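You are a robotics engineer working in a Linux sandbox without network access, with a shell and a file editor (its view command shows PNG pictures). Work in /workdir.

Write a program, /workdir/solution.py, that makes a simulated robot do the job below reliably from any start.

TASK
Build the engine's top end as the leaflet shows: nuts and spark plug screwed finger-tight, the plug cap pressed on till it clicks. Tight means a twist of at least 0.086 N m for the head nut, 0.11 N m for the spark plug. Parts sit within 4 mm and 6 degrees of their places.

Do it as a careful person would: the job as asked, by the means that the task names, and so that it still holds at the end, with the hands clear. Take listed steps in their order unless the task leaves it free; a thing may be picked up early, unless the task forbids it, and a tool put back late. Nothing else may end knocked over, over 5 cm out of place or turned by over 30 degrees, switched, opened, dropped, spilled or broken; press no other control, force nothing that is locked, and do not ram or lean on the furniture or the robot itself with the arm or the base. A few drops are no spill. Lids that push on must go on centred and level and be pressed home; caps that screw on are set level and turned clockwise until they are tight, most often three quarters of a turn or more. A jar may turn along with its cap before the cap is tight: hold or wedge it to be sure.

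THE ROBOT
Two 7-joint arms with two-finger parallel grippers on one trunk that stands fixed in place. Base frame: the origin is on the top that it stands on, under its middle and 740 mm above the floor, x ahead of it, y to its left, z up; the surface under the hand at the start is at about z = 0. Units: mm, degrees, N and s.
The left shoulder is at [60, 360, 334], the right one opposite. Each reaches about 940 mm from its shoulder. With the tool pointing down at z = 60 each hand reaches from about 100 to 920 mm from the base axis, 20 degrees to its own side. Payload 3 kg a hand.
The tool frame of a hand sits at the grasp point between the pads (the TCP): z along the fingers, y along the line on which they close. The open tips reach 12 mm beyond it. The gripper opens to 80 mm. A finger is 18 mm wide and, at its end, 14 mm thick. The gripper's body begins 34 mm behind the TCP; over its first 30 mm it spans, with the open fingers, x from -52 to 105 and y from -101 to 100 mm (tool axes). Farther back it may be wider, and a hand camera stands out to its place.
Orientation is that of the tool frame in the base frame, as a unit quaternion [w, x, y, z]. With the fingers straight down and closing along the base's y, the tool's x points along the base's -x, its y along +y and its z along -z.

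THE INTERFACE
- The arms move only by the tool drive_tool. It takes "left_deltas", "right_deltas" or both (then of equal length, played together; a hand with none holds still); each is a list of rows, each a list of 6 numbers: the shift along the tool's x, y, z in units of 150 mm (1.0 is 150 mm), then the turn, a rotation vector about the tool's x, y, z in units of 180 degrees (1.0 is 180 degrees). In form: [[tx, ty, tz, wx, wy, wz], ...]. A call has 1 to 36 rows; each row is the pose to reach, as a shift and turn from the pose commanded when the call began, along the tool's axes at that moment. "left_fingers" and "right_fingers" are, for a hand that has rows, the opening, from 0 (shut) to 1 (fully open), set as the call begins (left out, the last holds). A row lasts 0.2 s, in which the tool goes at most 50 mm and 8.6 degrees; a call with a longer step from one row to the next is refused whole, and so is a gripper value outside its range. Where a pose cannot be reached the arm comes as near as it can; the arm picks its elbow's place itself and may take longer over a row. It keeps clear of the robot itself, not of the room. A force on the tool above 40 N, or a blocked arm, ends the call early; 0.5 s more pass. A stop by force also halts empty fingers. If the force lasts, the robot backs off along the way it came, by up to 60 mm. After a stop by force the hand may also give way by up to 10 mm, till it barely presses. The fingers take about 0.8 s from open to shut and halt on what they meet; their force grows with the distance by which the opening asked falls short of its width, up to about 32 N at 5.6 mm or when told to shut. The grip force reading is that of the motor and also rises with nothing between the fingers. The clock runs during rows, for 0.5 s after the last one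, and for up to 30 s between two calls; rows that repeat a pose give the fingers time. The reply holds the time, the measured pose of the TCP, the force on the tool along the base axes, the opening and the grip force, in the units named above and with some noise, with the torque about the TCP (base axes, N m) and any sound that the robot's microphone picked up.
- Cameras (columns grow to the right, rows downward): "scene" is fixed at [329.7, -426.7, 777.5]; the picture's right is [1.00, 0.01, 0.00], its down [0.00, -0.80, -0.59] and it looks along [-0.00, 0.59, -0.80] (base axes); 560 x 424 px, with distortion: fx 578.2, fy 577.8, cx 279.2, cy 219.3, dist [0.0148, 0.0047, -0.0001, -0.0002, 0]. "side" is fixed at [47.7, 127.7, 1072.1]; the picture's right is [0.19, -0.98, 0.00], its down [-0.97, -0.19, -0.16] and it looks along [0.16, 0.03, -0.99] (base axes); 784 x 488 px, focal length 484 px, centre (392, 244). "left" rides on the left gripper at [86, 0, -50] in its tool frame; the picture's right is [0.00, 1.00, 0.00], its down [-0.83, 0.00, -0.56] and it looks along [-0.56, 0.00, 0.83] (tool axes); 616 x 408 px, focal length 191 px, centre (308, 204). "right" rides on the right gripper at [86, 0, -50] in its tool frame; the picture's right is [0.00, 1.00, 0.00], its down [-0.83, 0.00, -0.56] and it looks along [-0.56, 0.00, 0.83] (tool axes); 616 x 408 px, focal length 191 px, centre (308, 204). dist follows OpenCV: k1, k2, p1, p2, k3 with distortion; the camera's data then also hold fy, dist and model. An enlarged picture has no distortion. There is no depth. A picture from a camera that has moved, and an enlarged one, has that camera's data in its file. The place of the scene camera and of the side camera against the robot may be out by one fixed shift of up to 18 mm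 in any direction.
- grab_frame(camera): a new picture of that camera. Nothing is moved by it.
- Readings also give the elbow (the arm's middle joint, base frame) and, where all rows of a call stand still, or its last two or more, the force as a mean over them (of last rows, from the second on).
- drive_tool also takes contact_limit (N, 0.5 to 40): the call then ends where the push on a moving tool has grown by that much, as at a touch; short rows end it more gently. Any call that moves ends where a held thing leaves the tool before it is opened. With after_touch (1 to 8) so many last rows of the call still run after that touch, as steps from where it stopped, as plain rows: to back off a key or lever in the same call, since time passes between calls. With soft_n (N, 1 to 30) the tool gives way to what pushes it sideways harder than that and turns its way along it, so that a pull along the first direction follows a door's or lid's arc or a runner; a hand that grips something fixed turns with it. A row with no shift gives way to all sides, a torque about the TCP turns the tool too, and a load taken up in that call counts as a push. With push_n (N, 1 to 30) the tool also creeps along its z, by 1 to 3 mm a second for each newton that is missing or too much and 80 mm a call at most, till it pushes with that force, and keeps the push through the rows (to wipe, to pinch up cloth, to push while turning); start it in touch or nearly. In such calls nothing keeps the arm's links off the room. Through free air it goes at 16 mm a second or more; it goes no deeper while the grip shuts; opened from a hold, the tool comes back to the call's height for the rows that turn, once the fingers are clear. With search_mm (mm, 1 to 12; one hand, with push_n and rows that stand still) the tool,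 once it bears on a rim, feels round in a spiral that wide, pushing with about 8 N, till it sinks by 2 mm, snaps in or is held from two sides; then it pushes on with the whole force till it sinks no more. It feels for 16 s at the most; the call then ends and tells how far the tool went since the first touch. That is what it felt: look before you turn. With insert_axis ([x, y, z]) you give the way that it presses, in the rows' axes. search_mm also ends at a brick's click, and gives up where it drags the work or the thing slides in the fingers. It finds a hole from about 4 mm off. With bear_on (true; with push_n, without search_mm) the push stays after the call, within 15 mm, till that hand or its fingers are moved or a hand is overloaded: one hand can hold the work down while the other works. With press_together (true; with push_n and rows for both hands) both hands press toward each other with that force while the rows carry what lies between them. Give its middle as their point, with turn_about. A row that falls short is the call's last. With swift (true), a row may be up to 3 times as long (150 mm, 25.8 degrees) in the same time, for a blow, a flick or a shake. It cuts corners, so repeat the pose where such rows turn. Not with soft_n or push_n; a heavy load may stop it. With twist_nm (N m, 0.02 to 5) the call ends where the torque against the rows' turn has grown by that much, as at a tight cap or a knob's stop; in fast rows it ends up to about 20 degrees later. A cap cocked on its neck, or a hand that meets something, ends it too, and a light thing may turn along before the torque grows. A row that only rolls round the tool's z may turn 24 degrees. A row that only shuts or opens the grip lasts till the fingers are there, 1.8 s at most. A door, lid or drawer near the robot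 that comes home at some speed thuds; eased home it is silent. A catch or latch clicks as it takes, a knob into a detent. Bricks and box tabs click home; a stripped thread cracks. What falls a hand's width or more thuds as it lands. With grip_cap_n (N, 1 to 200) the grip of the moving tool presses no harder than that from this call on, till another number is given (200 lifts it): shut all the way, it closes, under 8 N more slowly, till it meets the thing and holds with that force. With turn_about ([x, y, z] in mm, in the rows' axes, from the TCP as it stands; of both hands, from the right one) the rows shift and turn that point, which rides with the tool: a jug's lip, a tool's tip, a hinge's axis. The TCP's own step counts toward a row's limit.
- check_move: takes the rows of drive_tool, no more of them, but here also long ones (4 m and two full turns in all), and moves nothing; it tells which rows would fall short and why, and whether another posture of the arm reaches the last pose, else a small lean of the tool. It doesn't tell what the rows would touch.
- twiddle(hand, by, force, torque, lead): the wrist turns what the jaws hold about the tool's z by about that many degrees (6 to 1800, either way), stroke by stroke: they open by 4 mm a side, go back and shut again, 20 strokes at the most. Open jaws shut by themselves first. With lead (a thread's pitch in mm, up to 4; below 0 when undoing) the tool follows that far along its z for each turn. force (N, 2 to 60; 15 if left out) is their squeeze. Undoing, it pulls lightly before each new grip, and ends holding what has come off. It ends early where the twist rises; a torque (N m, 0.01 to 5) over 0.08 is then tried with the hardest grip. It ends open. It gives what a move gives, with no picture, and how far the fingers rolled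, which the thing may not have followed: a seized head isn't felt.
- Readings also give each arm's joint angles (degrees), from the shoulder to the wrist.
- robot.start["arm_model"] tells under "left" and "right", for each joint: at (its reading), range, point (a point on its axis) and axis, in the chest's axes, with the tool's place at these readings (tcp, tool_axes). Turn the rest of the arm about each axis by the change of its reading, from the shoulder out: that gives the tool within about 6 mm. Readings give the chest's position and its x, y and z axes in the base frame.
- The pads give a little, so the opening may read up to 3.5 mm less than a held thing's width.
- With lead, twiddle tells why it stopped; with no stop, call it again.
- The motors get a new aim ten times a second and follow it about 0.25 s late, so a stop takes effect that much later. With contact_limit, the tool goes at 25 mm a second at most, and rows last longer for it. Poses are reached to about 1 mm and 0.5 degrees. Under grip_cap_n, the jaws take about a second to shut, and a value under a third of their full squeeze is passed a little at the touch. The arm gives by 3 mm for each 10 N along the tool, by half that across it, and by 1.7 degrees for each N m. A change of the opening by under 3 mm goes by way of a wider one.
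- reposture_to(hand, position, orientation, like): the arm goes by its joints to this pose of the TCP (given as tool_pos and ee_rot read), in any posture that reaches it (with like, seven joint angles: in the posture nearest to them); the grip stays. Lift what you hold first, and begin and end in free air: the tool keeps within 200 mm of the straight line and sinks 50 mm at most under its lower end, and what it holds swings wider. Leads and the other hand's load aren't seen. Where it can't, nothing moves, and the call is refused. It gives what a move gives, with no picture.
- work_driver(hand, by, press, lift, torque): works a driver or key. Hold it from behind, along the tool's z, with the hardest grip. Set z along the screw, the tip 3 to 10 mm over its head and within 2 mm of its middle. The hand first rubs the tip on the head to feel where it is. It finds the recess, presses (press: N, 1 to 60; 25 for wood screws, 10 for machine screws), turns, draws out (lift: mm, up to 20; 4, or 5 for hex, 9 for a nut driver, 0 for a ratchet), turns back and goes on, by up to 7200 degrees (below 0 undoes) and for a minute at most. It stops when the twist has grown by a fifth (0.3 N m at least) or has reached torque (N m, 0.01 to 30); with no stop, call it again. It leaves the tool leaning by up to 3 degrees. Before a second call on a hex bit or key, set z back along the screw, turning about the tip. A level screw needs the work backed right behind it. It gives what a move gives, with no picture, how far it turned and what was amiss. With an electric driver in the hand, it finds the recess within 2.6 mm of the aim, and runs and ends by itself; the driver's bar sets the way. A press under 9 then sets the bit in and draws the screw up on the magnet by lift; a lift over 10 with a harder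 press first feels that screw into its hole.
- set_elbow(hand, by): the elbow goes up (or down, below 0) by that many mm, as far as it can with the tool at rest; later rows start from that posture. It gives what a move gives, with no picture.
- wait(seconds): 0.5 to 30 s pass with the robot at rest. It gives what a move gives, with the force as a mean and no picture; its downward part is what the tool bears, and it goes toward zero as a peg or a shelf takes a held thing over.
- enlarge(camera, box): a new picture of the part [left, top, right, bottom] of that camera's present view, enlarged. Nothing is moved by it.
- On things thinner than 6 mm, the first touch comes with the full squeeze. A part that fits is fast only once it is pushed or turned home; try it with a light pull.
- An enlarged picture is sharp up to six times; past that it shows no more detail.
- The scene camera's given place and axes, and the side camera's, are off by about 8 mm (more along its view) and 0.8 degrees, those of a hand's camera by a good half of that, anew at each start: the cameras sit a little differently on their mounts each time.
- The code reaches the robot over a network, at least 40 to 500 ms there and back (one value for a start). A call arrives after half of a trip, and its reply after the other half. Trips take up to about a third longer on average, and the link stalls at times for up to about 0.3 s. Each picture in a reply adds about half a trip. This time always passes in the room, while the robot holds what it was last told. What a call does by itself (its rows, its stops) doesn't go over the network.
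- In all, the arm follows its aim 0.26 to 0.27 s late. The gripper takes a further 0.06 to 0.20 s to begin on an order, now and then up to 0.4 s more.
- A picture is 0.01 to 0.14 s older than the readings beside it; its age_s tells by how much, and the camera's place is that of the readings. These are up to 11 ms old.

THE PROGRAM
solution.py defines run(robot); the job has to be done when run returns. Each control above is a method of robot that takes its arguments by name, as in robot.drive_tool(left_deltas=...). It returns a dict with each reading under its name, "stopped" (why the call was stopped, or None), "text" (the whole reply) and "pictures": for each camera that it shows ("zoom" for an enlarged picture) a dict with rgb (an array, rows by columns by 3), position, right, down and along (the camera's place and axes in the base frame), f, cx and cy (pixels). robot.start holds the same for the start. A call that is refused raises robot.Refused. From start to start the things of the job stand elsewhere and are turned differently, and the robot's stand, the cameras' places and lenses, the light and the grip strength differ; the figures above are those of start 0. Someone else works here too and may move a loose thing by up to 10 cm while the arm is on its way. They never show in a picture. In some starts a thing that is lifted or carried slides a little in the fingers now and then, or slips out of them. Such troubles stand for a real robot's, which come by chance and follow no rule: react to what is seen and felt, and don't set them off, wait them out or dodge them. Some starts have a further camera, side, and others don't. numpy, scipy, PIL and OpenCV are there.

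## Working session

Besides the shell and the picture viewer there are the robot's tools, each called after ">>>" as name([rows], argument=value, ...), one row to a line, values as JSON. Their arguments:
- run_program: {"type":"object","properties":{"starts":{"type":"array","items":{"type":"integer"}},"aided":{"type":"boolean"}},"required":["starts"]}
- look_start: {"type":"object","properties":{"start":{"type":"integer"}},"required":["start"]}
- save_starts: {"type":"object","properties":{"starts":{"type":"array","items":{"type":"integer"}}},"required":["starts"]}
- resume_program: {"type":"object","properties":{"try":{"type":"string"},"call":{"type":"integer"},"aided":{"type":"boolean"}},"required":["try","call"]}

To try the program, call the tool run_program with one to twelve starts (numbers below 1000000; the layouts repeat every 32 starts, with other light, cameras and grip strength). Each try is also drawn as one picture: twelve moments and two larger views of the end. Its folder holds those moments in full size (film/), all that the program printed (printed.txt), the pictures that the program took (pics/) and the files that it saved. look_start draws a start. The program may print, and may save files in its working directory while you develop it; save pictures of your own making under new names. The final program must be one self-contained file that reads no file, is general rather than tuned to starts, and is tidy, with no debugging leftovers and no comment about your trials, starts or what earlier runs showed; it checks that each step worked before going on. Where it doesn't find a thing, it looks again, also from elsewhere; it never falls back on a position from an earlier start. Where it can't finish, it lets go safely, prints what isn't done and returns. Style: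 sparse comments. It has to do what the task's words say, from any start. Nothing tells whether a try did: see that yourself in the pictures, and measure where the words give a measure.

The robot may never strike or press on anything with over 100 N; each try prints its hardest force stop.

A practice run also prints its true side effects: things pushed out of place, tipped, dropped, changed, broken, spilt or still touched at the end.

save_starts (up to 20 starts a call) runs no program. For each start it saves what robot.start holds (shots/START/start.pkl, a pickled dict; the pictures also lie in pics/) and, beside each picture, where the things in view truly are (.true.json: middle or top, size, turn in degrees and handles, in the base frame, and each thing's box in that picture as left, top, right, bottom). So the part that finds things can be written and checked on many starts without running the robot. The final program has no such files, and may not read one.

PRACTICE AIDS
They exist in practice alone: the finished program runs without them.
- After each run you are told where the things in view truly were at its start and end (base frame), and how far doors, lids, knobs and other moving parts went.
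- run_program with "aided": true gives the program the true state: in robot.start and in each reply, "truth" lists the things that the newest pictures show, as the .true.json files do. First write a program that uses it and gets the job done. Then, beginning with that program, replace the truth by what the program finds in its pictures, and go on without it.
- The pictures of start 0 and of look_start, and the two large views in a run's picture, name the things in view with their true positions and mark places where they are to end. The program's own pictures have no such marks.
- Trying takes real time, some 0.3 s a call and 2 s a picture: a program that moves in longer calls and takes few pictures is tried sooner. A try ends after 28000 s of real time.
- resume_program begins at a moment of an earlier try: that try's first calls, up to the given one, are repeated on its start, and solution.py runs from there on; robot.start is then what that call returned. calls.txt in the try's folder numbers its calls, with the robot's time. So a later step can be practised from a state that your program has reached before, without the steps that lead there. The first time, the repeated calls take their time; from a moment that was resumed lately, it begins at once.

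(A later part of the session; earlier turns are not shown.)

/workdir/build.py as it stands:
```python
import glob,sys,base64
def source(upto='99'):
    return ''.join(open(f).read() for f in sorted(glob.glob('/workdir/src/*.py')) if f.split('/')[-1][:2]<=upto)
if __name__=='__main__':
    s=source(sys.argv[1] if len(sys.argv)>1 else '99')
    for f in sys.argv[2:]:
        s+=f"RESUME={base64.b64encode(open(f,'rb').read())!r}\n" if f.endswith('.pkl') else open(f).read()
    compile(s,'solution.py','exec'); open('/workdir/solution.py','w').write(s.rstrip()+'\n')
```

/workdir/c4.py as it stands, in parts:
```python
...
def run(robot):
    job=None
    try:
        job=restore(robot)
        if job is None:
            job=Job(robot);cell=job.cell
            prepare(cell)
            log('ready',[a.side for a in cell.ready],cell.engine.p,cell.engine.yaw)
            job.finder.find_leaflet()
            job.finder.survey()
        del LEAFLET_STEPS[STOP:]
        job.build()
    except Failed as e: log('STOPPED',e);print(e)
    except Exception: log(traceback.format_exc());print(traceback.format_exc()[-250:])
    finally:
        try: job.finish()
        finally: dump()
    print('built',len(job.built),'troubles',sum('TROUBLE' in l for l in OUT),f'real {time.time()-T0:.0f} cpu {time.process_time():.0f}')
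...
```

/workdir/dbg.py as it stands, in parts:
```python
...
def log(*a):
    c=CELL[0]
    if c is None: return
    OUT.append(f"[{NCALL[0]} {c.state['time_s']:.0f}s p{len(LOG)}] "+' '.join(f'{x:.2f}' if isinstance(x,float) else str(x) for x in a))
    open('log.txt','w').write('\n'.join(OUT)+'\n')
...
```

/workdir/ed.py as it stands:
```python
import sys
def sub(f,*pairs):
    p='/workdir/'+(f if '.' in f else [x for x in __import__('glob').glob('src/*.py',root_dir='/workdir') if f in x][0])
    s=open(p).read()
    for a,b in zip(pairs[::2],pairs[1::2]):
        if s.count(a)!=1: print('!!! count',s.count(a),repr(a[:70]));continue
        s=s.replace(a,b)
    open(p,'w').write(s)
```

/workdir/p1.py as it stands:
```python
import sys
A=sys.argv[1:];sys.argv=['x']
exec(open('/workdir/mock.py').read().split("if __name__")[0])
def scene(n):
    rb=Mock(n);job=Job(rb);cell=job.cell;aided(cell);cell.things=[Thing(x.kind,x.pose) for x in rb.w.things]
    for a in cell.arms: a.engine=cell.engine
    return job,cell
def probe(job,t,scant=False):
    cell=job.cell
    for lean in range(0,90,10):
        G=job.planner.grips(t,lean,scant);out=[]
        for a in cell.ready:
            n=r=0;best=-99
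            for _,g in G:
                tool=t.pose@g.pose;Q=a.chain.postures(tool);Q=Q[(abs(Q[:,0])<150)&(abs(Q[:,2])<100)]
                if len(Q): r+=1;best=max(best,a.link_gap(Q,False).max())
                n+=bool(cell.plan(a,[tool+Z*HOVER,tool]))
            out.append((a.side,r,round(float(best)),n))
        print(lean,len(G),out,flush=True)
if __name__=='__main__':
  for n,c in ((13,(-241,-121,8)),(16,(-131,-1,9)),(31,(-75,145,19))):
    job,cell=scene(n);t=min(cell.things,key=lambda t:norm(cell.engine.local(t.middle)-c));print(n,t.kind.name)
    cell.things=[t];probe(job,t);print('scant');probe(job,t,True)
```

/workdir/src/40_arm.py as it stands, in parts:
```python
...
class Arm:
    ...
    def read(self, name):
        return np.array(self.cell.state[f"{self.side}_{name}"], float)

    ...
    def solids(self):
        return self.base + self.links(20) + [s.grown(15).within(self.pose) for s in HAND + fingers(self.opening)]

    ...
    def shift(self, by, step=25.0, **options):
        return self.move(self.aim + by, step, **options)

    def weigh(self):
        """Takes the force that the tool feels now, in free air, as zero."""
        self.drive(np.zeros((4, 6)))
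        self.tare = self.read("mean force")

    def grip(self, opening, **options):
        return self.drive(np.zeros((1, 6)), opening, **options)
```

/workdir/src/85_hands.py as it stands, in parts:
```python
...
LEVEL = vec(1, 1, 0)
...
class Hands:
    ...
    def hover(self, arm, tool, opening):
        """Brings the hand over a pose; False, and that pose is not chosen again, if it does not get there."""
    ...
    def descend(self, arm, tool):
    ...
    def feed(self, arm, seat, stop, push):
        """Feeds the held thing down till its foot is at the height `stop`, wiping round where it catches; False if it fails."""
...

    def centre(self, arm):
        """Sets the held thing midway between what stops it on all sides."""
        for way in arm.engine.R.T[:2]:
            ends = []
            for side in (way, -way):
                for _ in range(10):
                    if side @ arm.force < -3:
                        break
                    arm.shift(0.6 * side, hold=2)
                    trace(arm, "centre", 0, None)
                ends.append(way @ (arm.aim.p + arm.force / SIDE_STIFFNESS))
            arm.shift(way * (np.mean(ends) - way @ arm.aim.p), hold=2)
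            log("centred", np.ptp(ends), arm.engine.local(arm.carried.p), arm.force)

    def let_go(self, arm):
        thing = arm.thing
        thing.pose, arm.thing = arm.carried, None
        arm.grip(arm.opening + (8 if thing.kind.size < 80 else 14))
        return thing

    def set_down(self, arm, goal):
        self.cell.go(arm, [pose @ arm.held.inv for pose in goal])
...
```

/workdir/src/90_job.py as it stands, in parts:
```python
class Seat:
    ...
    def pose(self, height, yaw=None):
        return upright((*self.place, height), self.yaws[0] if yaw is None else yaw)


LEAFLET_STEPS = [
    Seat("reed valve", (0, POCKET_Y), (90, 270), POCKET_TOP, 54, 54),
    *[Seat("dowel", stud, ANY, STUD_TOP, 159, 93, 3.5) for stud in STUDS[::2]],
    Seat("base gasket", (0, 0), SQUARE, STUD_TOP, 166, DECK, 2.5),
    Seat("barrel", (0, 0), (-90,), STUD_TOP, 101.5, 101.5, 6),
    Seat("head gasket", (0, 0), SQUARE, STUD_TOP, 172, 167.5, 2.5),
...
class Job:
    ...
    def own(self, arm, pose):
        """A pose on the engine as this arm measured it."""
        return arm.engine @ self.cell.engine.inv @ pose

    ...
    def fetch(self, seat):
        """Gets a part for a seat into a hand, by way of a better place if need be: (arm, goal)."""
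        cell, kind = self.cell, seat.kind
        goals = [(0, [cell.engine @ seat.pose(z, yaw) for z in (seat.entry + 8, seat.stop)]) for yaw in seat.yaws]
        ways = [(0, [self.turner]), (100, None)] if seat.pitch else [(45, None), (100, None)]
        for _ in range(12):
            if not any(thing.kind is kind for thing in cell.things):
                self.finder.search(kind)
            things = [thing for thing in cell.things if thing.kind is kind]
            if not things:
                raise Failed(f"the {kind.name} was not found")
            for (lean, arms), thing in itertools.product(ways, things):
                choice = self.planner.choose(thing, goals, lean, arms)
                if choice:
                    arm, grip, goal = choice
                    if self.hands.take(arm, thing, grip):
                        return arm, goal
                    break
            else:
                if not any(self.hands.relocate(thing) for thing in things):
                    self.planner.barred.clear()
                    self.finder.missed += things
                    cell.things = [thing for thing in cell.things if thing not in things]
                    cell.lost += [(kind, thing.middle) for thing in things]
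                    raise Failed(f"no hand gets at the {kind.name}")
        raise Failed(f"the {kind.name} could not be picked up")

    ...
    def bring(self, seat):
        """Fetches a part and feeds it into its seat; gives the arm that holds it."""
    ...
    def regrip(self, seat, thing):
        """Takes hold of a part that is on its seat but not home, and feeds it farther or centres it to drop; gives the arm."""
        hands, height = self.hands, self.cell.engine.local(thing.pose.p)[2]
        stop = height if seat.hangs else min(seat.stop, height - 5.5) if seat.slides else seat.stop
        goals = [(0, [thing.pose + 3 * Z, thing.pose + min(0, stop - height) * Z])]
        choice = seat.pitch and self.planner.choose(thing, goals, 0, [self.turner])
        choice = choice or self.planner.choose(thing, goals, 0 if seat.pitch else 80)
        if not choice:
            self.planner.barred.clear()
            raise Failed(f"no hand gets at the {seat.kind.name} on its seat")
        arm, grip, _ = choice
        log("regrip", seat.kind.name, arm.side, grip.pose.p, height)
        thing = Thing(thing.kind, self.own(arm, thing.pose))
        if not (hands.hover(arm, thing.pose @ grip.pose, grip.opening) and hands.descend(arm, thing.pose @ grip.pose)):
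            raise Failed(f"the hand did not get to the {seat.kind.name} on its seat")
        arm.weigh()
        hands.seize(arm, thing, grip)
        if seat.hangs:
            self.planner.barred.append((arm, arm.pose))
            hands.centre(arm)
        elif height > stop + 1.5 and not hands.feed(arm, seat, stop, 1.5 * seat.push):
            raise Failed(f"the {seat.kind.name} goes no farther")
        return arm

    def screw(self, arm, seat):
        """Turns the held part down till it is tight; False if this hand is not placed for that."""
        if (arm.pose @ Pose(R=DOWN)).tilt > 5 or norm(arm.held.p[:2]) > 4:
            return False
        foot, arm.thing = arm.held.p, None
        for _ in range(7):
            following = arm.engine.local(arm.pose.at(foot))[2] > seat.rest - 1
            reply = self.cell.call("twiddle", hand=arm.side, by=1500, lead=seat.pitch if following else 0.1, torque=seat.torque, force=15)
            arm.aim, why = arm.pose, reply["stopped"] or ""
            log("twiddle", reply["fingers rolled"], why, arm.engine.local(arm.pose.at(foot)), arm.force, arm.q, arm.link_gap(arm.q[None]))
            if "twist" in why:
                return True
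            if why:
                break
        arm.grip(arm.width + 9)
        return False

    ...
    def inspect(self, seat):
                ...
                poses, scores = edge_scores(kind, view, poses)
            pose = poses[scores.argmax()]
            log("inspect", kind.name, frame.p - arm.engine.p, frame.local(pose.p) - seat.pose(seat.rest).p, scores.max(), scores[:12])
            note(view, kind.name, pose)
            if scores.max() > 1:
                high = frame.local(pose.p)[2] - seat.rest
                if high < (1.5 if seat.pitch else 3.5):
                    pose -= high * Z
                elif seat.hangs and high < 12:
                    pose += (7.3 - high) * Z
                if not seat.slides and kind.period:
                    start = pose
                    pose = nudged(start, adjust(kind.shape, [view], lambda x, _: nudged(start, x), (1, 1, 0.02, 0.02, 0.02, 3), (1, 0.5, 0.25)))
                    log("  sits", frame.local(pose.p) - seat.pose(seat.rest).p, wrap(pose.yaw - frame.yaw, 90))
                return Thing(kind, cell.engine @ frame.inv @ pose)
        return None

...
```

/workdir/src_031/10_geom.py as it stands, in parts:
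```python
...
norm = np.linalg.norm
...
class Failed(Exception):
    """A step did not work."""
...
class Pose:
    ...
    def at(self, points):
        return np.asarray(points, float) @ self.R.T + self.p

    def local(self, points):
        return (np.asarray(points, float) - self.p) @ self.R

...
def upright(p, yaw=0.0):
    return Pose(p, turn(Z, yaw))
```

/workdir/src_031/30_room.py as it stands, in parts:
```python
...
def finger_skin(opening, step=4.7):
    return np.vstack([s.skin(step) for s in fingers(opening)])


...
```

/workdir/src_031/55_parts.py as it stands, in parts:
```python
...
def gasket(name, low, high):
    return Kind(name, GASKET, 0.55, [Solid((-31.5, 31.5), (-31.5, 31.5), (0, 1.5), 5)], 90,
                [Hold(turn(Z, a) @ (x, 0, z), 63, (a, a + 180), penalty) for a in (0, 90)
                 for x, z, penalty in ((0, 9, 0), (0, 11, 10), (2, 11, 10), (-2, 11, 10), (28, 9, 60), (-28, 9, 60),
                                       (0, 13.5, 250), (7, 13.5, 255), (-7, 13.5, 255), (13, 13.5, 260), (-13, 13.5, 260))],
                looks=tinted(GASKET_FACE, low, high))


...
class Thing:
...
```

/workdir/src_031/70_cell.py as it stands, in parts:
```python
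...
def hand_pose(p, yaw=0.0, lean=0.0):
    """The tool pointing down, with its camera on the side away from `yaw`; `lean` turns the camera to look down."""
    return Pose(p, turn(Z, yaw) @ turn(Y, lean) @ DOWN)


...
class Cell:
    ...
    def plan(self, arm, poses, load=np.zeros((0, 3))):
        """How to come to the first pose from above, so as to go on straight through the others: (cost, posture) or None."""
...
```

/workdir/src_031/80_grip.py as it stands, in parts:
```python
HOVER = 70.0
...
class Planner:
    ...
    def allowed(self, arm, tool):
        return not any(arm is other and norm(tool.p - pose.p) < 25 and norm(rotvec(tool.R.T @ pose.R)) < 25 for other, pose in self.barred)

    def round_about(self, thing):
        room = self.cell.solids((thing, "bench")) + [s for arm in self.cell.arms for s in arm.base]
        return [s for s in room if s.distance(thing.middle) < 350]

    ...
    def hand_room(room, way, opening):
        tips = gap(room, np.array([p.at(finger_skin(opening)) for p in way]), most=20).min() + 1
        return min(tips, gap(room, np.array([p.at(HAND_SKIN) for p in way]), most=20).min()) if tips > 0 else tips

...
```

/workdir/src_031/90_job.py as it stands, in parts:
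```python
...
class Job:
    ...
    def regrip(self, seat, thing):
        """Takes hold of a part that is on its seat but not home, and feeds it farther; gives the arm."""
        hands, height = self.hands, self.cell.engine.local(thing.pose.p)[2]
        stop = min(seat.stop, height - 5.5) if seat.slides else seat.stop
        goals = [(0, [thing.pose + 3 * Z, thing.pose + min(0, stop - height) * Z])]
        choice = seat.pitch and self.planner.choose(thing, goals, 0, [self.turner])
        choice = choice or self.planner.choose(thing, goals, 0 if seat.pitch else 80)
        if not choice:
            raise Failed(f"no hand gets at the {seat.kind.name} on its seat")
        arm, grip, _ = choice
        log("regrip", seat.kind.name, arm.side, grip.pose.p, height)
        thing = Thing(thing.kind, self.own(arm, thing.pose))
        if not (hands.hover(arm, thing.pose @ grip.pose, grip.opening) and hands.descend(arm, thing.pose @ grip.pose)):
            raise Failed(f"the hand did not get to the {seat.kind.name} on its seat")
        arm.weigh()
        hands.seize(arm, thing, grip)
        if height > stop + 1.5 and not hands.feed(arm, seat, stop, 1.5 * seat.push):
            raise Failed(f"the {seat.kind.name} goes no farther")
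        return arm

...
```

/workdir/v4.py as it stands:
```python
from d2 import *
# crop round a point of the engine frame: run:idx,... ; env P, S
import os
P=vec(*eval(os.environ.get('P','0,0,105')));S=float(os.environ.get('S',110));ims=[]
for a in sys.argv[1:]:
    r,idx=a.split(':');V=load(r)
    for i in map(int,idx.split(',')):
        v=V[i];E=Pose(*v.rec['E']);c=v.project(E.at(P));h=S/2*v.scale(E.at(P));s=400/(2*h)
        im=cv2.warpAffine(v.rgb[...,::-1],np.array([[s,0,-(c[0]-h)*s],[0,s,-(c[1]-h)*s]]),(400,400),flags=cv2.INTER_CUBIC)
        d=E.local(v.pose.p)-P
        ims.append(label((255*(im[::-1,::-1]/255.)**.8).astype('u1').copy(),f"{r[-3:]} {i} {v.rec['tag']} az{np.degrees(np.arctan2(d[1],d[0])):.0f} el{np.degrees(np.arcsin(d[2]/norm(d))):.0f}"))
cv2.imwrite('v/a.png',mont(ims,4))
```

```bash
cd /workdir && python3 - <<'E'
from ed import sub
sub('90_','''        cell, kind, sides = self.cell, seat.kind, []
''','''        cell, kind = self.cell, seat.kind
        sides = [cell.engine.yaw + a for a in (-25, 25) if seat.hangs]  # from there the piston hides the dowels
''')
E
cat > e2.py <<'E'
STOP=5
_att=Job.attempt;FIRST=[1]
def attempt(self,seat,thing):
    if FIRST:
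        FIRST.pop();self.cell.things=[t for t in self.cell.things if t.kind is not seat.kind]
        for a in self.cell.arms: a.aim=a.pose
        return True
    return _att(self,seat,thing)
Job.attempt=attempt
E
ls runs/030_start201/*.pkl; grep -n "inspect base" runs/030_start201/log.txt | cut -c1-100; python3 build.py 99 dbg.py c4.py e2.py runs/030_start196/ck_219_3.pkl
```

```text
runs/030_start201/ck_136_1.pkl
runs/030_start201/ck_185_2.pkl
runs/030_start201/ck_229_3.pkl
runs/030_start201/ck_273_4.pkl
runs/030_start201/ck_67_0.pkl
runs/030_start201/log.pkl
71:[273 424s p34] inspect base gasket [-0.16  0.09 -0.04] [ 0.  0. -1.] 2.00 [2. 2. 2. 2. 2. 2. 2. 2
```

>>> resume_program(try="030_start196", call=263)

```text
start 196: the program ran to its end; ended at 510 s after 49 calls; force stops 0; side effects: none; picture: runs/032_start196/film.png
truly, at the start (base frame, mm): hollow dowel middle [207.0, -209.0, 8.0], turned 112.0 degrees; hollow dowel middle [197.0, 135.0, 8.0], turned 107.0 degrees; base gasket middle [245.0, 400.0, 19.0], turned -90.0 degrees; head gasket middle [245.0, 300.0, 19.0], turned -90.0 degrees; cylinder barrel middle [376.0, 317.0, 33.0], turned -1.0 degrees; cylinder head middle [385.0, 449.0, 12.0], turned 138.0 degrees; reed valve middle [220.0, -114.0, 25.0], turned 112.0 degrees; head nut middle [392.0, 89.0, 9.0], turned -115.0 degrees; head nut middle [432.0, 61.0, 9.0], turned 51.0 degrees; head nut middle [117.0, 4.0, 9.0], turned -158.0 degrees; head nut middle [103.0, -68.0, 9.0], turned -177.0 degrees; spark plug middle [385.0, -108.0, 40.0], turned 28.0 degrees; plug cap middle [208.0, 83.0, 25.0], turned 62.0 degrees; top end leaflet middle [597.0, 127.0, 133.0], turned -94.0 degrees; damper leaflet middle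 [584.0, -515.0, 133.0], turned -90.0 degrees
truly, at the end (base frame, mm): hollow dowel middle [297.0, 178.0, 101.0], turned -158.0 degrees; hollow dowel middle [297.0, 132.0, 101.0], turned 49.0 degrees; base gasket middle [320.0, 155.0, 101.0], turned -90.0 degrees; head gasket middle [245.0, 300.0, 19.0], turned -90.0 degrees; cylinder barrel middle [376.0, 317.0, 33.0], turned -1.0 degrees; cylinder head middle [385.0, 449.0, 12.0], turned 138.0 degrees; reed valve middle [320.0, 70.0, 79.0], turned -89.0 degrees; head nut middle [392.0, 89.0, 9.0], turned -115.0 degrees; head nut middle [432.0, 61.0, 9.0], turned 51.0 degrees; head nut middle [117.0, 4.0, 9.0], turned -158.0 degrees; head nut middle [103.0, -68.0, 9.0], turned -177.0 degrees; spark plug middle [385.0, -108.0, 40.0], turned 28.0 degrees; plug cap middle [208.0, 83.0, 25.0], turned 62.0 degrees; top end leaflet middle [597.0, 127.0, 133.0], turned -94.0 degrees
tion.py", line 1862, in shut_in
    before = steps[:max(k for k, seat in enumerate(steps) if seat.kind is thing.kind)]
                    ~~~^^^^^^^^^^^^^^^^^^^^^^^^^^^^^^^^^^^^^^^^^^^^^^^^^^^^^^^^^^^^^^
ValueError: max() iterable argument is empty

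built 4 troubles 0 real 109 cpu 9
```

```bash
cd /workdir; d=$(ls -d runs/* | tail -1); cut -c1-200 $d/log.txt; grep centre $d/trace.txt | cut -c1-200
```

```text
[219 431s p0] checkpoint 3
[219 431s p0] ===== base gasket real 42 cpu 1 mem 97
[222 435s p1] inspect base gasket [-0.04  0.17  0.06] [ 0.  0. 10.] 2.02 [0.56 0.61 0.62 0.69 0.71 0.78 1.36 1.8  1.92 1.94 1.98 2.02]
[222 435s p1] regrip base gasket left [28.  0.  9.] 107.30
[230 456s p1] gripped 62.00 [ 0.05 -0.76 -0.09] [15.93 -0.15 24.59]
[246 477s p1] centred 3.90 [  0.98   0.93 107.85] [-0.45  0.34  0.31]
[261 497s p1] centred 4.88 [  0.3   -0.35 107.5 ] [-0.45 -0.46 -0.29]
[267 507s p2] inspect base gasket [0.08 0.15 0.09] [ 0.  0. -0.] 2.12 [2.08 2.12 2.11 2.1  2.08 1.87 1.82 1.67 1.65 1.56 1.42 1.33]
[267 507s p2] truth []
[267 507s p2] checkpoint 4
[267 507s p2] ===== barrel real 107 cpu 9 mem 122
[267 507s p2] truth []
[267 507s p2] Traceback (most recent call last):
  File "solution.py", line 2240, in run
    job.build()
    ~~~~~~~~~^^
  File "solution.py", line 2109, in build
    thing = self.mount(seat)
  File "solution.py", line 2212, in mount
    try: return _mount(self,seat)
                ~~~~~~^^^^^^^^^^^
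  File "solution.py", line 2087, in mount
    fast = self.attempt(seat, thing)
  File "solution.py", line 2262, in attempt
    return _att(self,seat,thing)
  File "solution.py", line 2068, in attempt
    arm = self.regrip(seat, thing) if thing else self.bring(seat)
                                                 ~~~~~~~~~~^^^^^^
  File "solution.py", line 1929, in bring
    self.think_ahead(seat)
    ~~~~~~~~~~~~~~~~^^^^^^
  File "solution.py", line 1872, in think_ahead
    thing = next((t for t in self.cell.things if t not in stuck and self.shut_in(t)), None)
  File "solution.py", line 1872, in <genexpr>
    thing = next((t for t in self.cell.things if t not in stuck and self.shut_in(t)), None)
                                                                    ~~~~~~~~~~~~^^^
  File "solution.py", line 1862, in shut_in
    before = steps[:max(k for k, seat in enumerate(steps) if seat.kind is thing.kind)]
                    ~~~^^^^^^^^^^^^^^^^^^^^^^^^^^^^^^^^^^^^^^^^^^^^^^^^^^^^^^^^^^^^^^
ValueError: max() iterable argument is empty

231 base gasket centre 0.0 0 [  1.     0.45 107.5 ] -0.0 [ 0.39  0.49 -0.14] [-0.55 -0.56  0.91] [-0.01  0.01  0.02]
232 base gasket centre 0.0 0 [  0.9    0.45 107.5 ] -0.0 [-0.31  0.49 -0.14] [-0.05  0.54 -0.29] [ 0.   -0.01  0.03]
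233 base gasket centre 0.0 0 [  2.    -0.45 107.4 ] -0.0 [ 0.19 -0.41 -0.24] [-0.75 -0.36 -0.09] [-0.02  0.01  0.  ]
234 base gasket centre 0.0 0 [  2.    -0.45 107.4 ] -0.0 [-0.41 -0.41 -0.24] [-1.05 -0.46  0.21] [0.01 0.04 0.03]
235 base gasket centre 0.0 0 [  2.08  -0.31 107.45] -0.1 [-0.91 -0.31 -0.24] [-2.85 -0.46  1.61] [-0.07 -0.01  0.03]
236 base gasket centre 0.0 0 [  2.16  -0.05 107.52] -0.0 [-1.41 -0.01 -0.24] [-4.65 -1.36  1.71] [-0.01  0.03  0.06]
237 base gasket centre 0.0 0 [  2.06   0.05 107.52] -0.0 [-0.91  0.09 -0.24] [-3.65 -1.36  0.51] [-0.06  0.02  0.04]
238 base gasket centre 0.0 0 [  2.     0.13 107.4 ] -0.1 [-0.41  0.09 -0.24] [ 0.05  0.04 -0.09] [-0.01  0.01  0.  ]
239 base gasket centre 0.0 0 [  2.     0.13 107.4 ] -0.1 [ 0.19  0.09 -0.24] [-0.25 -0.46 -0.39] [ 0.   -0.03  0.05]
240 base gasket centre 0.0 0 [  1.1    0.03 107.4 ] -0.1 [-0.11 -0.01 -0.24] [0.15 0.04 0.41] [-0.03 -0.01  0.01]
241 base gasket centre 0.0 0 [  0.8    0.93 107.4 ] -0.1 [ 0.19  0.89 -0.24] [-1.15 -0.56  0.51] [0.01 0.02 0.03]
242 base gasket centre 0.0 0 [ -0.     0.63 107.6 ] -0.1 [-0.01  0.59 -0.04] [-1.15 -0.26 -0.39] [-0.02 -0.02 -0.01]
243 base gasket centre 0.0 0 [  0.02   0.35 107.65] 0.0 [0.59 0.39 0.06] [ 1.55  0.04 -0.29] [-0.01 -0.02  0.  ]
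244 base gasket centre 0.0 0 [  0.02   0.35 107.65] 0.0 [1.19 0.39 0.06] [2.75 0.14 0.31] [ 0.01 -0.02  0.03]
245 base gasket centre 0.0 0 [ -0.06   0.45 107.78] 0.2 [1.69 0.59 0.26] [ 5.25 -0.66 -0.99] [ 0.01 -0.1   0.13]
247 base gasket centre 0.0 0 [  1.     0.89 107.8 ] -0.1 [0.04 0.29 0.16] [-0.35 -0.76 -0.29] [0.01 0.   0.  ]
248 base gasket centre 0.0 0 [  0.8    1.35 107.6 ] -0.0 [-0.16  0.19 -0.04] [ 0.15 -1.46  0.21] [ 0.   -0.01  0.  ]
249 base gasket centre 0.0 0 [  0.8    1.35 107.6 ] -0.0 [-0.16 -0.41 -0.04] [-0.25 -1.86 -0.49] [-0.01 -0.05  0.04]
250 base gasket centre 0.0 0 [  0.8    1.36 107.7 ] 0.1 [-0.16 -0.91  0.06] [ 1.05 -3.26 -0.29] [-0.04  0.02  0.08]
251 base gasket centre 0.0 0 [  0.9    1.36 107.7 ] 0.1 [-0.06 -0.31  0.06] [ 0.95 -2.76 -0.79] [-0.05 -0.01  0.11]
252 base gasket centre 0.0 0 [  1.     1.39 107.7 ] -0.1 [0.04 0.19 0.06] [-0.05 -1.56 -0.29] [ 0.02 -0.04 -0.02]
253 base gasket centre 0.0 0 [  0.9    1.39 107.7 ] -0.1 [-0.06  0.79  0.06] [-0.25 -0.76  0.21] [0.02 0.03 0.06]
254 base gasket centre 0.0 0 [  1.1    0.39 107.9 ] -0.1 [0.14 0.39 0.26] [ 1.05 -0.26 -0.69] [ 0.04 -0.02 -0.04]
255 base gasket centre 0.0 0 [  0.9   -0.11 107.9 ] -0.1 [-0.06  0.49  0.26] [-0.55  0.44  1.01] [ 0.    0.   -0.02]
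256 base gasket centre 0.0 0 [  1.3   -1.11 107.7 ] -0.1 [0.34 0.09 0.06] [-0.95 -0.16 -0.59] [ 0.02 -0.03  0.01]
257 base gasket centre 0.0 0 [  1.3   -1.11 107.7 ] -0.1 [0.34 0.69 0.06] [-0.25  0.54  0.31] [-0.02  0.03 -0.02]
258 base gasket centre 0.0 0 [  1.1   -1.51 107.7 ] -0.1 [0.14 0.89 0.06] [ 0.15  0.14 -0.69] [0.01 0.04 0.01]
259 base gasket centre 0.0 0 [  1.18  -1.59 107.65] -0.3 [ 0.24  1.29 -0.04] [-0.65  2.44  0.11] [ 0.07  0.04 -0.09]
260 base gasket centre 0.0 0 [  1.    -1.77 107.5 ] -0.1 [ 0.04  1.79 -0.14] [0.75 4.14 0.11] [ 0.07  0.   -0.13]
```

```bash
cd /workdir && python3 - <<'E'
from ed import sub
s=open('src/85_hands.py').read()
a=s.index('    def centre(self, arm):');b=s.index('    def let_go(self, arm):')
s=s[:a]+'''    def centre(self, arm):
        """Sets the held thing midway between what stops it on all sides."""
        middle = arm.pose.p
        for way in arm.engine.R.T[:2]:
            ends = []
            for side in (way, -way):
                for _ in range(10):
                    if side @ arm.force < -3:
                        break
                    arm.shift(0.6 * side, hold=2)
                ends.append(way @ (arm.pose.p - middle))
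            middle = middle + way * np.mean(ends)
            arm.shift((middle - arm.aim.p) * LEVEL, hold=2)
        for _ in range(6):
            miss = (middle - arm.pose.p) * LEVEL
            log("centring", miss, arm.force)
            if norm(miss) < 0.35:
                break
            arm.shift(0.6 * miss, hold=2)

'''+s[b:]
open('src/85_hands.py','w').write(s)
sub('90_','if seat.kind is thing.kind)]','if seat.kind is thing.kind)]')
s=open('dbg.py').read()
s=s.replace("        del LEAFLET_STEPS[STOP:]\n","")
s=s.replace("        try: return _mount(self,seat)","        if len(self.built)>=globals().get('STOP',13): raise Failed('dev stop')\n        try: return _mount(self,seat)")
open('dbg.py','w').write(s)
E
python3 build.py 99 dbg.py c4.py e2.py runs/030_start201/ck_229_3.pkl
```

```text
(no output)
```

>>> resume_program(try="030_start201", call=269)

```text
start 201: the program ran to its end; ended at 622 s after 110 calls; force stops 1, the hardest at 40 N; side effects: none; picture: runs/033_start201/film.png
truly, at the start (base frame, mm): hollow dowel middle [211.0, 43.0, 8.0], turned 48.0 degrees; hollow dowel middle [401.0, 222.0, 8.0], turned -97.0 degrees; base gasket middle [245.0, 400.0, 19.0], turned -90.0 degrees; head gasket middle [245.0, 300.0, 19.0], turned -90.0 degrees; cylinder barrel middle [363.0, 332.0, 33.0], turned -74.0 degrees; cylinder head middle [427.0, 475.0, 12.0], turned 130.0 degrees; reed valve middle [301.0, -231.0, 25.0], turned 25.0 degrees; head nut middle [259.0, -76.0, 9.0], turned -28.0 degrees; head nut middle [457.0, -105.0, 9.0], turned 150.0 degrees; head nut middle [470.0, -249.0, 9.0], turned -33.0 degrees; head nut middle [277.0, -15.0, 9.0], turned 152.0 degrees; spark plug middle [379.0, 125.0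, 42.0], turned -69.0 degrees; plug cap middle [323.0, -94.0, 25.0], turned -32.0 degrees; top end leaflet middle [601.0, 160.0, 133.0], turned -83.0 degrees; damper leaflet middle [584.0, -515.0, 133.0], turned -90.0 degrees
truly, at the end (base frame, mm): hollow dowel middle [297.0, 178.0, 101.0], turned 68.0 degrees; hollow dowel middle [297.0, 132.0, 101.0], turned -28.0 degrees; base gasket middle [320.0, 155.0, 106.0], turned -89.0 degrees; head gasket middle [245.0, 300.0, 19.0], turned -90.0 degrees; cylinder barrel middle [363.0, 332.0, 33.0], turned -74.0 degrees; cylinder head middle [427.0, 475.0, 12.0], turned 130.0 degrees; reed valve middle [320.0, 70.0, 79.0], turned -90.0 degrees; head nut middle [259.0, -76.0, 9.0], turned -28.0 degrees; head nut middle [457.0, -105.0, 9.0], turned 150.0 degrees; head nut middle [470.0, -249.0, 9.0], turned -33.0 degrees; head nut middle [277.0, -15.0, 9.0], turned 152.0 degrees; spark plug middle [119.0, 135.0, 36.0], turned -118.0 degrees; plug cap middle [323.0, -94.0, 25.0], turned -32.0 degrees; top end leaflet middle [601.0, 160.0, 133.0], turned -83.0 degrees; rusty spring middle [415.0, -715.0, 59.0], turned -90.0 degrees; blue shroud middle [330.0, -715.0, 39.0], turned -90.0 degrees
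tion.py", line 1868, in shut_in
    before = steps[:max(k for k, seat in enumerate(steps) if seat.kind is thing.kind)]
                    ~~~^^^^^^^^^^^^^^^^^^^^^^^^^^^^^^^^^^^^^^^^^^^^^^^^^^^^^^^^^^^^^^
ValueError: max() iterable argument is empty

built 4 troubles 2 real 486 cpu 29
```

```bash
cd /workdir; d=$(ls -d runs/* | tail -1); cut -c1-200 $d/log.txt; grep -n "plug cap" runs/030_start206/log.txt | cut -c1-250 | head -40
```

```text
[229 417s p0] checkpoint 3
[229 417s p0] ===== base gasket real 317 cpu 1 mem 97
[231 419s p1] inspect base gasket [0.32 0.07 0.  ] [0. 0. 5.] 2.11 [1.41 1.56 1.68 1.68 1.8  1.93 2.11 2.02 2.09 2.02 2.06 2.04]
[231 419s p1] regrip base gasket left [28. -0.  9.] 107.30
[240 439s p1] gripped 61.80 [-0.19 -0.08  0.  ] [16.31 -0.45 24.69]
[263 468s p1] centring [-0.2  0.1 -0. ] [-0.29 -0.88  0.2 ]
[269 477s p2] inspect base gasket [-0.01  0.18  0.06] [0. 0. 8.] 2.05 [0.57 0.76 0.86 0.99 1.13 1.1  1.92 1.9  2.   2.05 2.03 1.99]
[269 477s p2] regrip base gasket left [  0. -28.   9.] 107.30
[278 505s p2] gripped 54.40 [ 1.05 -0.97  3.11] [15.04  1.12 26.31]
[280 507s p2] TROUBLE the base gasket was not gripped
[284 516s p3] inspect base gasket [0.04 0.13 0.08] [0. 0. 7.] 2.06 [0.53 0.83 1.   1.25 1.47 1.69 1.91 2.01 2.06 1.99 2.   1.93]
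[284 516s p3] regrip base gasket left [  0. -28.   9.] 107.30
[292 542s p3] gripped 54.20 [-3.82 -0.45 12.31] [14.67  1.04 26.92]
[294 544s p3] TROUBLE the base gasket was not gripped
[298 552s p4] inspect base gasket [-0.04  0.05  0.02] [0. 0. 7.] 2.06 [0.71 0.91 1.07 1.35 1.59 1.86 2.05 2.04 2.06 2.04 2.   1.96]
[298 552s p4] regrip base gasket left [  0. -28.   9.] 107.30
[306 574s p4] gripped 60.90 [-1.02 -0.05 -0.3 ] [15.75 -0.73 24.4 ]
[329 603s p4] centring [ 0.3   0.75 -0.  ] [ 0.78 -0.05  0.1 ]
[330 605s p4] centring [ 0.3   0.65 -0.  ] [-1.02  0.15  0.  ]
[331 606s p4] centring [-0.9   0.25 -0.  ] [-0.22  0.15  0.5 ]
[332 607s p4] centring [ 0.2  -0.15 -0.  ] [ 0.08 -0.05  1.3 ]
[338 618s p5] inspect base gasket [-0.07  0.26  0.13] [0. 0. 4.] 2.10 [1.3  1.44 1.63 1.71 1.87 2.1  2.08 2.04 2.03 2.07 2.06 2.02]
[338 618s p5] truth []
[338 618s p5] checkpoint 4
[338 618s p5] ===== barrel real 484 cpu 29 mem 123
[338 618s p5] truth []
[338 618s p5] Traceback (most recent call last):
  File "solution.py", line 2247, in run
    job.build()
    ~~~~~~~~~^^
  File "solution.py", line 2115, in build
    thing = self.mount(seat)
  File "solution.py", line 2219, in mount
    try: return _mount(self,seat)
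                ~~~~~~^^^^^^^^^^^
  File "solution.py", line 2093, in mount
    fast = self.attempt(seat, thing)
  File "solution.py", line 2269, in attempt
    return _att(self,seat,thing)
  File "solution.py", line 2074, in attempt
    arm = self.regrip(seat, thing) if thing else self.bring(seat)
                                                 ~~~~~~~~~~^^^^^^
  File "solution.py", line 1935, in bring
    self.think_ahead(seat)
    ~~~~~~~~~~~~~~~~^^^^^^
  File "solution.py", line 1878, in think_ahead
    thing = next((t for t in self.cell.things if t not in stuck and self.shut_in(t)), None)
  File "solution.py", line 1878, in <genexpr>
    thing = next((t for t in self.cell.things if t not in stuck and self.shut_in(t)), None)
                                                                    ~~~~~~~~~~~~^^^
  File "solution.py", line 1868, in shut_in
    before = steps[:max(k for k, seat in enumerate(steps) if seat.kind is thing.kind)]
                    ~~~^^^^^^^^^^^^^^^^^^^^^^^^^^^^^^^^^^^^^^^^^^^^^^^^^^^^^^^^^^^^^^
ValueError: max() iterable argument is empty

18:[74 119s p17] examined plug cap [  70.03 -159.74   10.73] 2 [('plug cap', np.float64(0.51), 90), ('plug cap', np.float64(0.36), 91), ('plug cap', np.float64(0.19), 92), ('plug cap', np.float64(0.15), 0)]
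19:[104 145s p21] survey [('barrel', -59.0, 362.0, 33.0, 0, 0.88), ('head', 92.0, 304.0, 12.0, 0, 1.01), ('base gasket', -75.0, 245.0, 19.0, 0, 0.94), ('head gasket', -75.0, 145.0, 19.0, 0, 0.8), ('spark plug', -69.0, -405.0, 36.0, 0, 1.13), ('reed v
219:[793 1833s p82] ===== plug cap real 2656 cpu 212 mem 229
220:[793 1833s p82] search plug cap None
221:[829 1910s p88] examined plug cap [  70.04 -161.11    9.89] 2 [('plug cap', np.float64(0.83), 90), ('plug cap', np.float64(0.19), 95), ('plug cap', np.float64(0.12), 180), ('plug cap', np.float64(0.1), 96)]
222:[829 1910s p88] found plug cap 0.83 [  69.47 -160.77   10.13] 90.11 None
223:[829 1910s p88] survey [('plug cap', 69.0, -161.0, 10.0, 90, 0.83)] missing [] cpu 257
225:[829 1910s p88] TROUBLE no hand gets at the plug cap
226:[834 1927s p89] inspect plug cap [0.09 0.36 0.13] [ 0. -1. -1.] 0.14 [ 0.14  0.11  0.09  0.06  0.08  0.08  0.03 -0.02 -0.01 -0.01 -0.04 -0.07]
227:[836 1930s p90] inspect plug cap [0.02 0.78 0.47] [ 1.   0.5 38. ] 0.01 [-0.25 -0.3  -0.34 -0.37 -0.35 -0.35 -0.35 -0.34 -0.34 -0.37 -0.4  -0.38]
228:[836 1930s p90] search plug cap [  69.47 -160.77   10.13]
229:[940 2118s p105] examined plug cap [  39.84 -109.74   15.72] 2 [('plug cap', np.float64(0.15), 89), ('plug cap', np.float64(0.14), 93), ('plug cap', np.float64(0.13), 91), ('plug cap', np.float64(0.11), 177)]
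230:[940 2118s p105] survey [] missing ['plug cap'] cpu 374
232:[940 2118s p105] search plug cap None
233:[982 2205s p111] examined plug cap [-35.75  59.06  14.91] 2 [('plug cap', np.float64(0.29), 95), ('plug cap', np.float64(0.2), 94), ('plug cap', np.float64(0.2), 93), ('plug cap', np.float64(0.18), 95)]
234:[1043 2306s p118] survey [] missing ['plug cap'] cpu 464
236:[1043 2306s p118] TROUBLE the plug cap was not found
237:[1048 2331s p119] inspect plug cap [-0.27 -0.04  0.17] [ 1.  -0.5 -1. ] 0.31 [0.31 0.28 0.24 0.2  0.19 0.2  0.21 0.21 0.17 0.13 0.06 0.02]
238:[1052 2338s p120] inspect plug cap [0.04 0.1  0.02] [-0.5  0.  -1. ] 0.43 [0.43 0.42 0.39 0.39 0.39 0.34 0.27 0.28 0.28 0.28 0.24 0.18]
239:[1052 2338s p120] search plug cap [  0.    0.  240.1]
240:[1139 2484s p132] examined plug cap [-46.96 -91.99  17.46] 2 [('plug cap', np.float64(0.42), 86), ('plug cap', np.float64(0.39), 92), ('plug cap', np.float64(0.35), 97), ('plug cap', np.float64(0.3), 94)]
241:[1161 2504s p135] survey [] missing ['plug cap'] cpu 547
243:[1161 2504s p135] search plug cap None
244:[1240 2672s p148] examined plug cap [  69.72 -160.99   10.2 ] 2 [('plug cap', np.float64(0.86), 90), ('plug cap', np.float64(0.25), 94), ('plug cap', np.float64(0.19), 98), ('plug cap', np.float64(0.16), 90)]
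245:[1240 2672s p148] found plug cap 0.65 [  69.19 -160.76    9.61] 89.65 None
246:[1240 2672s p148] survey [('plug cap', 69.0, -161.0, 10.0, 90, 0.65)] missing [] cpu 644
248:[1240 2672s p148] TROUBLE no hand gets at the plug cap
249:[1247 2690s p149] inspect plug cap [-0.44  0.24  0.27] [1. 0. 2.] 0.29 [0.27 0.27 0.28 0.29 0.24 0.16 0.14 0.14 0.11 0.1  0.06 0.  ]
250:[1251 2698s p150] inspect plug cap [0.09 0.37 0.06] [-0.5 -0.  -1. ] 0.40 [0.4  0.39 0.37 0.36 0.34 0.31 0.27 0.28 0.29 0.29 0.24 0.13]
251:[1251 2698s p150] search plug cap [  69.19 -160.76    9.61]
252:[1302 2799s p158] examined plug cap [  69.82 -161.01    9.8 ] 2 [('plug cap', np.float64(0.85), 90), ('plug cap', np.float64(0.31), 93), ('plug cap', np.float64(0.14), 177), ('plug cap', np.float64(0.12), 0)]
253:[1302 2799s p158] found plug cap 0.85 [  69.45 -160.81   10.51] 90.07 None
254:[1302 2799s p158] survey [('plug cap', 69.0, -161.0, 11.0, 90, 0.85)] missing [] cpu 695
256:[1302 2799s p158] TROUBLE no hand gets at the plug cap
257:[1309 2820s p159] inspect plug cap [-0.14  0.3   0.08] [1. 0. 2.] 0.27 [ 0.25  0.25  0.25  0.27  0.22  0.14  0.12  0.12  0.1   0.09  0.04 -0.  ]
258:[1312 2825s p160] inspect plug cap [0.14 0.43 0.26] [ 1.  -0.5 -1. ] 0.18 [ 0.18  0.18  0.15  0.16  0.15  0.12  0.09  0.08  0.07  0.02 -0.02 -0.02]
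259:[1312 2825s p160] search plug cap [  69.45 -160.81   10.51]
260:[1400 2966s p173] survey [] missing ['plug cap'] cpu 802
262:[1400 2966s p173] FAILED the plug cap was not found
264:[1400 2966s p173] STOPPED the plug cap was not found
```

```bash
cd /workdir && sed -i '/del LEAFLET_STEPS/d' c4.py; grep -n "dev stop" dbg.py; cat runs/033_start201/printed.txt | head -5; grep -n "40" runs/033_start201/calls.txt | head -0; P=0,0,105 S=100 python3 v4.py 033:0,1,2,3,4
```

```text
73:        if len(self.built)>=globals().get('STOP',13): raise Failed('dev stop')
tion.py", line 1868, in shut_in
    before = steps[:max(k for k, seat in enumerate(steps) if seat.kind is thing.kind)]
                    ~~~^^^^^^^^^^^^^^^^^^^^^^^^^^^^^^^^^^^^^^^^^^^^^^^^^^^^^^^^^^^^^^
ValueError: max() iterable argument is empty
```

View /workdir/v/a.png

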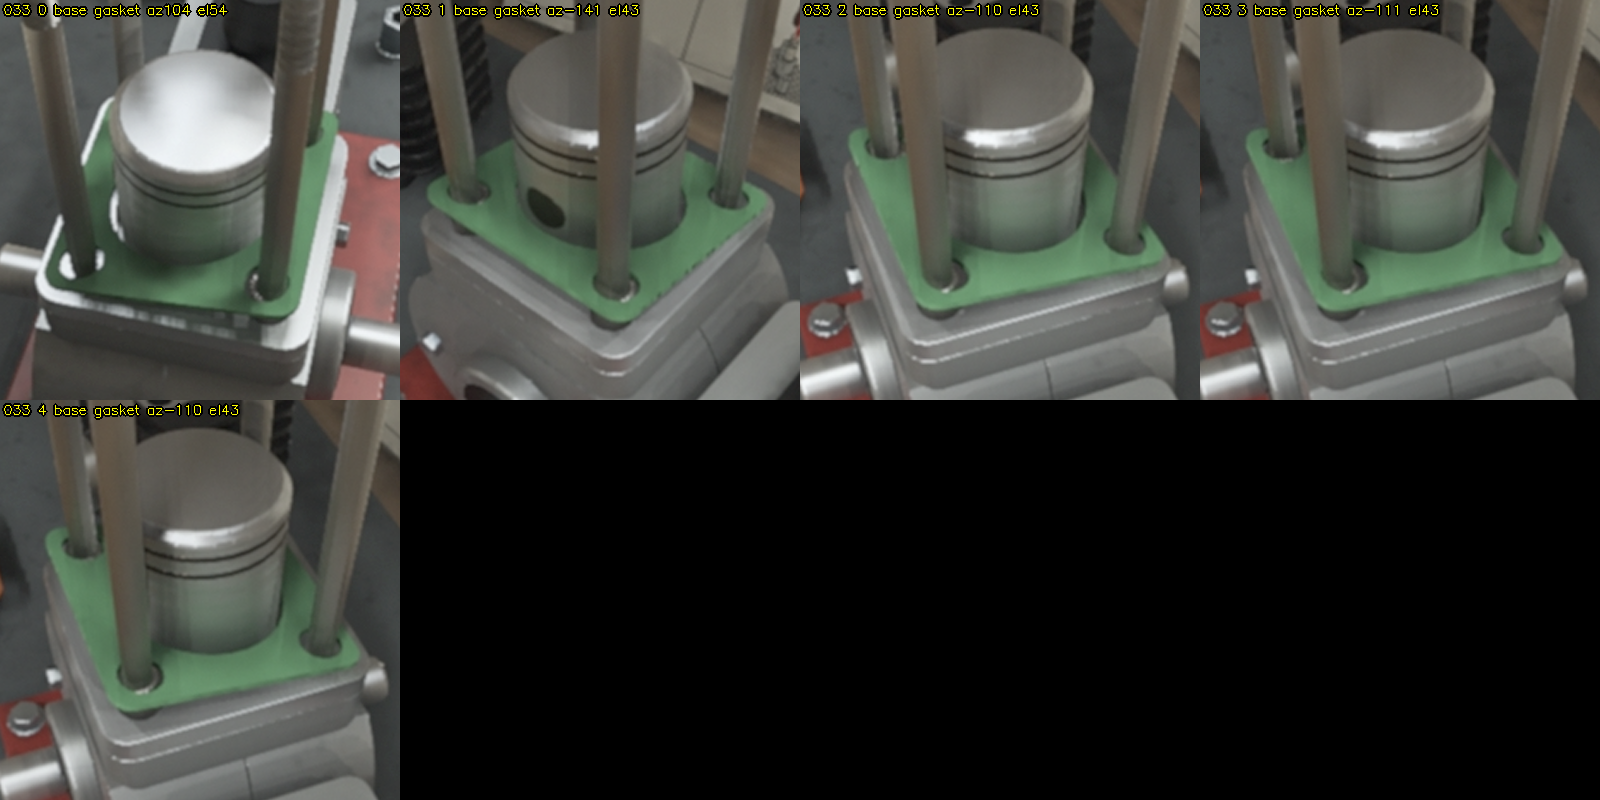

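```bash
cd /workdir && python3 - <<'E'
from ed import sub
s=open('src/85_hands.py').read()
a=s.index('    def centre(self, arm):');b=s.index('    def let_go(self, arm):')
s=s[:a]+s[b:]
open('src/85_hands.py','w').write(s)
s=open('src/80_grip.py').read().rstrip('\n')+'''

    def pressing(self, gasket):
        """How to bear on a seated gasket's rim, past the studs, with both fingertips: (arm, tool) or None."""
        room = self.round_about(gasket)
        for yaws, (lean, back) in itertools.product(((90, 270, 0), (180,)), ((60, 13), (70, 7), (50, 20), (40, 27))):
            for yaw, flip, arm in itertools.product(yaws, (0, 180), self.cell.ready):
                tool = gasket.pose @ upright((0, 0, 0), yaw) @ hand_pose((-back, 0, 0), 0, -lean) @ upright((0, 0, 0), flip)
                tool += Z * (gasket.pose.p[2] + gasket.kind.top - tool.at(finger_skin(0))[:, 2].min())
                way = [tool + Z * h for h in (HOVER, 40, 20, 0)]
                if self.allowed(arm, tool) and self.hand_room(room, way, 70) > 2 and self.cell.plan(arm, way[::3]):
                    return arm, tool
        return None


'''
open('src/80_grip.py','w').write(s)
sub('90_','''        stop = height if seat.hangs else min(seat.stop, height - 5.5) if seat.slides else seat.stop
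''','''        stop = min(seat.stop, height - 5.5) if seat.slides else seat.stop
''','''            self.planner.barred.clear()
            raise Failed(f"no hand gets at the {seat.kind.name} on its seat")
''','''            raise Failed(f"no hand gets at the {seat.kind.name} on its seat")
''','''        if seat.hangs:
            self.planner.barred.append((arm, arm.pose))
            hands.centre(arm)
        elif height > stop''','''        if height > stop''',
'feeds it farther or centres it to drop; gives','feeds it farther; gives',
'''                elif seat.hangs and high < 12:
                    pose += (7.3 - high) * Z
''','',
'''    def screw(self, arm, seat):''','''    def smooth_down(self, seat, thing):
        """Presses a gasket that hangs on the dowels down over them, wiping it to and fro; gives the arm."""
        hands, flat = self.hands, Thing(seat.kind, self.cell.engine @ seat.pose(seat.rest))
        choice = self.planner.pressing(flat)
        if not choice:
            self.planner.barred.clear()
            raise Failed(f"no hand gets at the {seat.kind.name} on its seat")
        arm, tool = choice
        self.planner.barred.append(choice)
        log("smooth", arm.side, tool.R[:, 2], thing.pose.p[2])
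        held, tool = tool.inv @ flat.pose, self.own(arm, tool)
        if not (hands.hover(arm, tool, 70) and hands.descend(arm, tool + Z * max(12, thing.pose.p[2] - seat.rest + 4))):
            raise Failed(f"the hand did not get to the {seat.kind.name} on its seat")
        arm.grip(56.5)
        arm.weigh()
        arm.thing, arm.held, arm.width = flat, held, 0.0
        hands.feed(arm, seat, seat.rest + 1 - seat.slack, 5)
        arm.shift(3 * Z)
        return arm

    def screw(self, arm, seat):''',
'''            arm = self.regrip(seat, thing) if thing else self.bring(seat)
''','''            arm = (self.smooth_down if seat.hangs else self.regrip)(seat, thing) if thing else self.bring(seat)
''')
E
cat > q5.py <<'E'
exec(open('p1.py').read().split("if __name__=='__main__'")[0])
for n in (0,4,9,11,19,29,31):
    job,cell=scene(n);seat=LEAFLET_STEPS[3]
    cell.things=[t for t in cell.things if t.kind.name not in('reed valve','dowel','base gasket')]
    for s in LEAFLET_STEPS[:3]: cell.fixed[s.kind.name]=cell.fixed.get(s.kind.name,[])+Thing(s.kind,cell.engine@s.pose(s.rest)).solids()
    th=Thing(seat.kind,cell.engine@seat.pose(100))
    for k in range(4):
        t=time.time();c=job.planner.pressing(th)
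        if not c: print(n,None);break
        tool=c[1];S=tool.at(finger_skin(56));print(n,c[0].side,cell.engine.local(tool.p),tool.R[:,2],tool.R[2,0],cell.engine.local(S[S[:,2].argmin()]),time.time()-t);job.planner.barred.append((c[0],tool))
E
OMP_NUM_THREADS=1 python3 q5.py
```

```text
0 right [  0.    13.   115.29] [-0.   -0.87 -0.5 ] -0.8660254037844386 [-42.     7.11 101.5 ] 0.06549501419067383
0 right [  0.    13.   115.29] [-0.   -0.87 -0.5 ] 0.8660254037844386 [ 42.     7.11 101.5 ] 0.09774136543273926
0 left [-13.     0.   115.29] [ 0.87  0.   -0.5 ] -0.8660254037844386 [ -7.11 -42.   101.5 ] 0.10151934623718262
0 left [-13.     0.   115.29] [ 0.87  0.   -0.5 ] 0.8660254037844386 [ -7.11  42.   101.5 ] 0.11402535438537598
4 right [  0.    13.   115.29] [-0.   -0.87 -0.5 ] -0.8660254037844386 [-42.     7.11 101.5 ] 0.06955146789550781
4 right [  0.    13.   115.29] [-0.   -0.87 -0.5 ] 0.8660254037844386 [ 42.     7.11 101.5 ] 0.0847330093383789
4 left [-13.     0.   115.29] [ 0.87  0.   -0.5 ] -0.8660254037844386 [ -7.11 -42.   101.5 ] 0.09487056732177734
4 left [-13.     0.   115.29] [ 0.87  0.   -0.5 ] 0.8660254037844386 [ -7.11  42.   101.5 ] 0.10178351402282715
9 right [  0.    13.   115.29] [-0.   -0.87 -0.5 ] -0.8660254037844386 [-42.     7.11 101.5 ] 0.06342530250549316
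9 right [  0.    13.   115.29] [-0.   -0.87 -0.5 ] 0.8660254037844386 [ 42.     7.11 101.5 ] 0.0872032642364502
9 left [-13.     0.   115.29] [ 0.87  0.   -0.5 ] -0.8660254037844386 [ -7.11 -42.   101.5 ] 0.09236979484558105
9 left [-13.     0.   115.29] [ 0.87  0.   -0.5 ] 0.8660254037844386 [ -7.11  42.   101.5 ] 0.10991716384887695
11 left [  0.    13.   115.29] [-0.   -0.87 -0.5 ] -0.8660254037844386 [-42.     7.11 101.5 ] 0.036324262619018555
11 left [  0.    13.   115.29] [-0.   -0.87 -0.5 ] 0.8660254037844386 [ 42.     7.11 101.5 ] 0.048675537109375
11 left [  0.   -27.   116.48] [ 0.    0.64 -0.77] -0.6427876096865394 [ 42.   -26.18 101.5 ] 0.2500035762786865
11 right [  0.   -27.   116.48] [ 0.    0.64 -0.77] -0.6427876096865394 [ 42.   -26.18 101.5 ] 0.2305300235748291
19 left [  0.    13.   115.29] [-0.   -0.87 -0.5 ] 0.8660254037844386 [ 42.     7.11 101.5 ] 0.04113030433654785
19 left [-13.     0.   115.29] [ 0.87  0.   -0.5 ] -0.8660254037844386 [ -7.11 -42.   101.5 ] 0.03503823280334473
19 left [-13.     0.   115.29] [ 0.87  0.   -0.5 ] 0.8660254037844386 [ -7.11  42.   101.5 ] 0.030100107192993164
19 left [  0.     7.   114.06] [-0.   -0.94 -0.34] -0.9396926207859083 [-42.   -1.2 101.5] 0.04429292678833008
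29 left [  0.    13.   115.29] [-0.   -0.87 -0.5 ] -0.8660254037844386 [-42.     7.11 101.5 ] 0.03713726997375488
29 left [  0.    13.   115.29] [-0.   -0.87 -0.5 ] 0.8660254037844386 [ 42.     7.11 101.5 ] 0.03755331039428711
29 left [-13.     0.   115.29] [ 0.87  0.   -0.5 ] -0.8660254037844386 [ -7.11 -42.   101.5 ] 0.026800155639648438
29 left [-13.     0.   115.29] [ 0.87  0.   -0.5 ] 0.8660254037844386 [ -7.11  42.   101.5 ] 0.025262117385864258
31 right [  0.    13.   115.29] [-0.   -0.87 -0.5 ] 0.8660254037844386 [ 42.     7.11 101.5 ] 0.08975052833557129
31 left [-13.     0.   115.29] [ 0.87  0.   -0.5 ] -0.8660254037844386 [ -7.11 -42.   101.5 ] 0.06113386154174805
31 left [-13.     0.   115.29] [ 0.87  0.   -0.5 ] 0.8660254037844386 [ -7.11  42.   101.5 ] 0.14574265480041504
31 right [-13.     0.   115.29] [ 0.87  0.   -0.5 ] 0.8660254037844386 [ -7.11  42.   101.5 ] 0.08457112312316895
```

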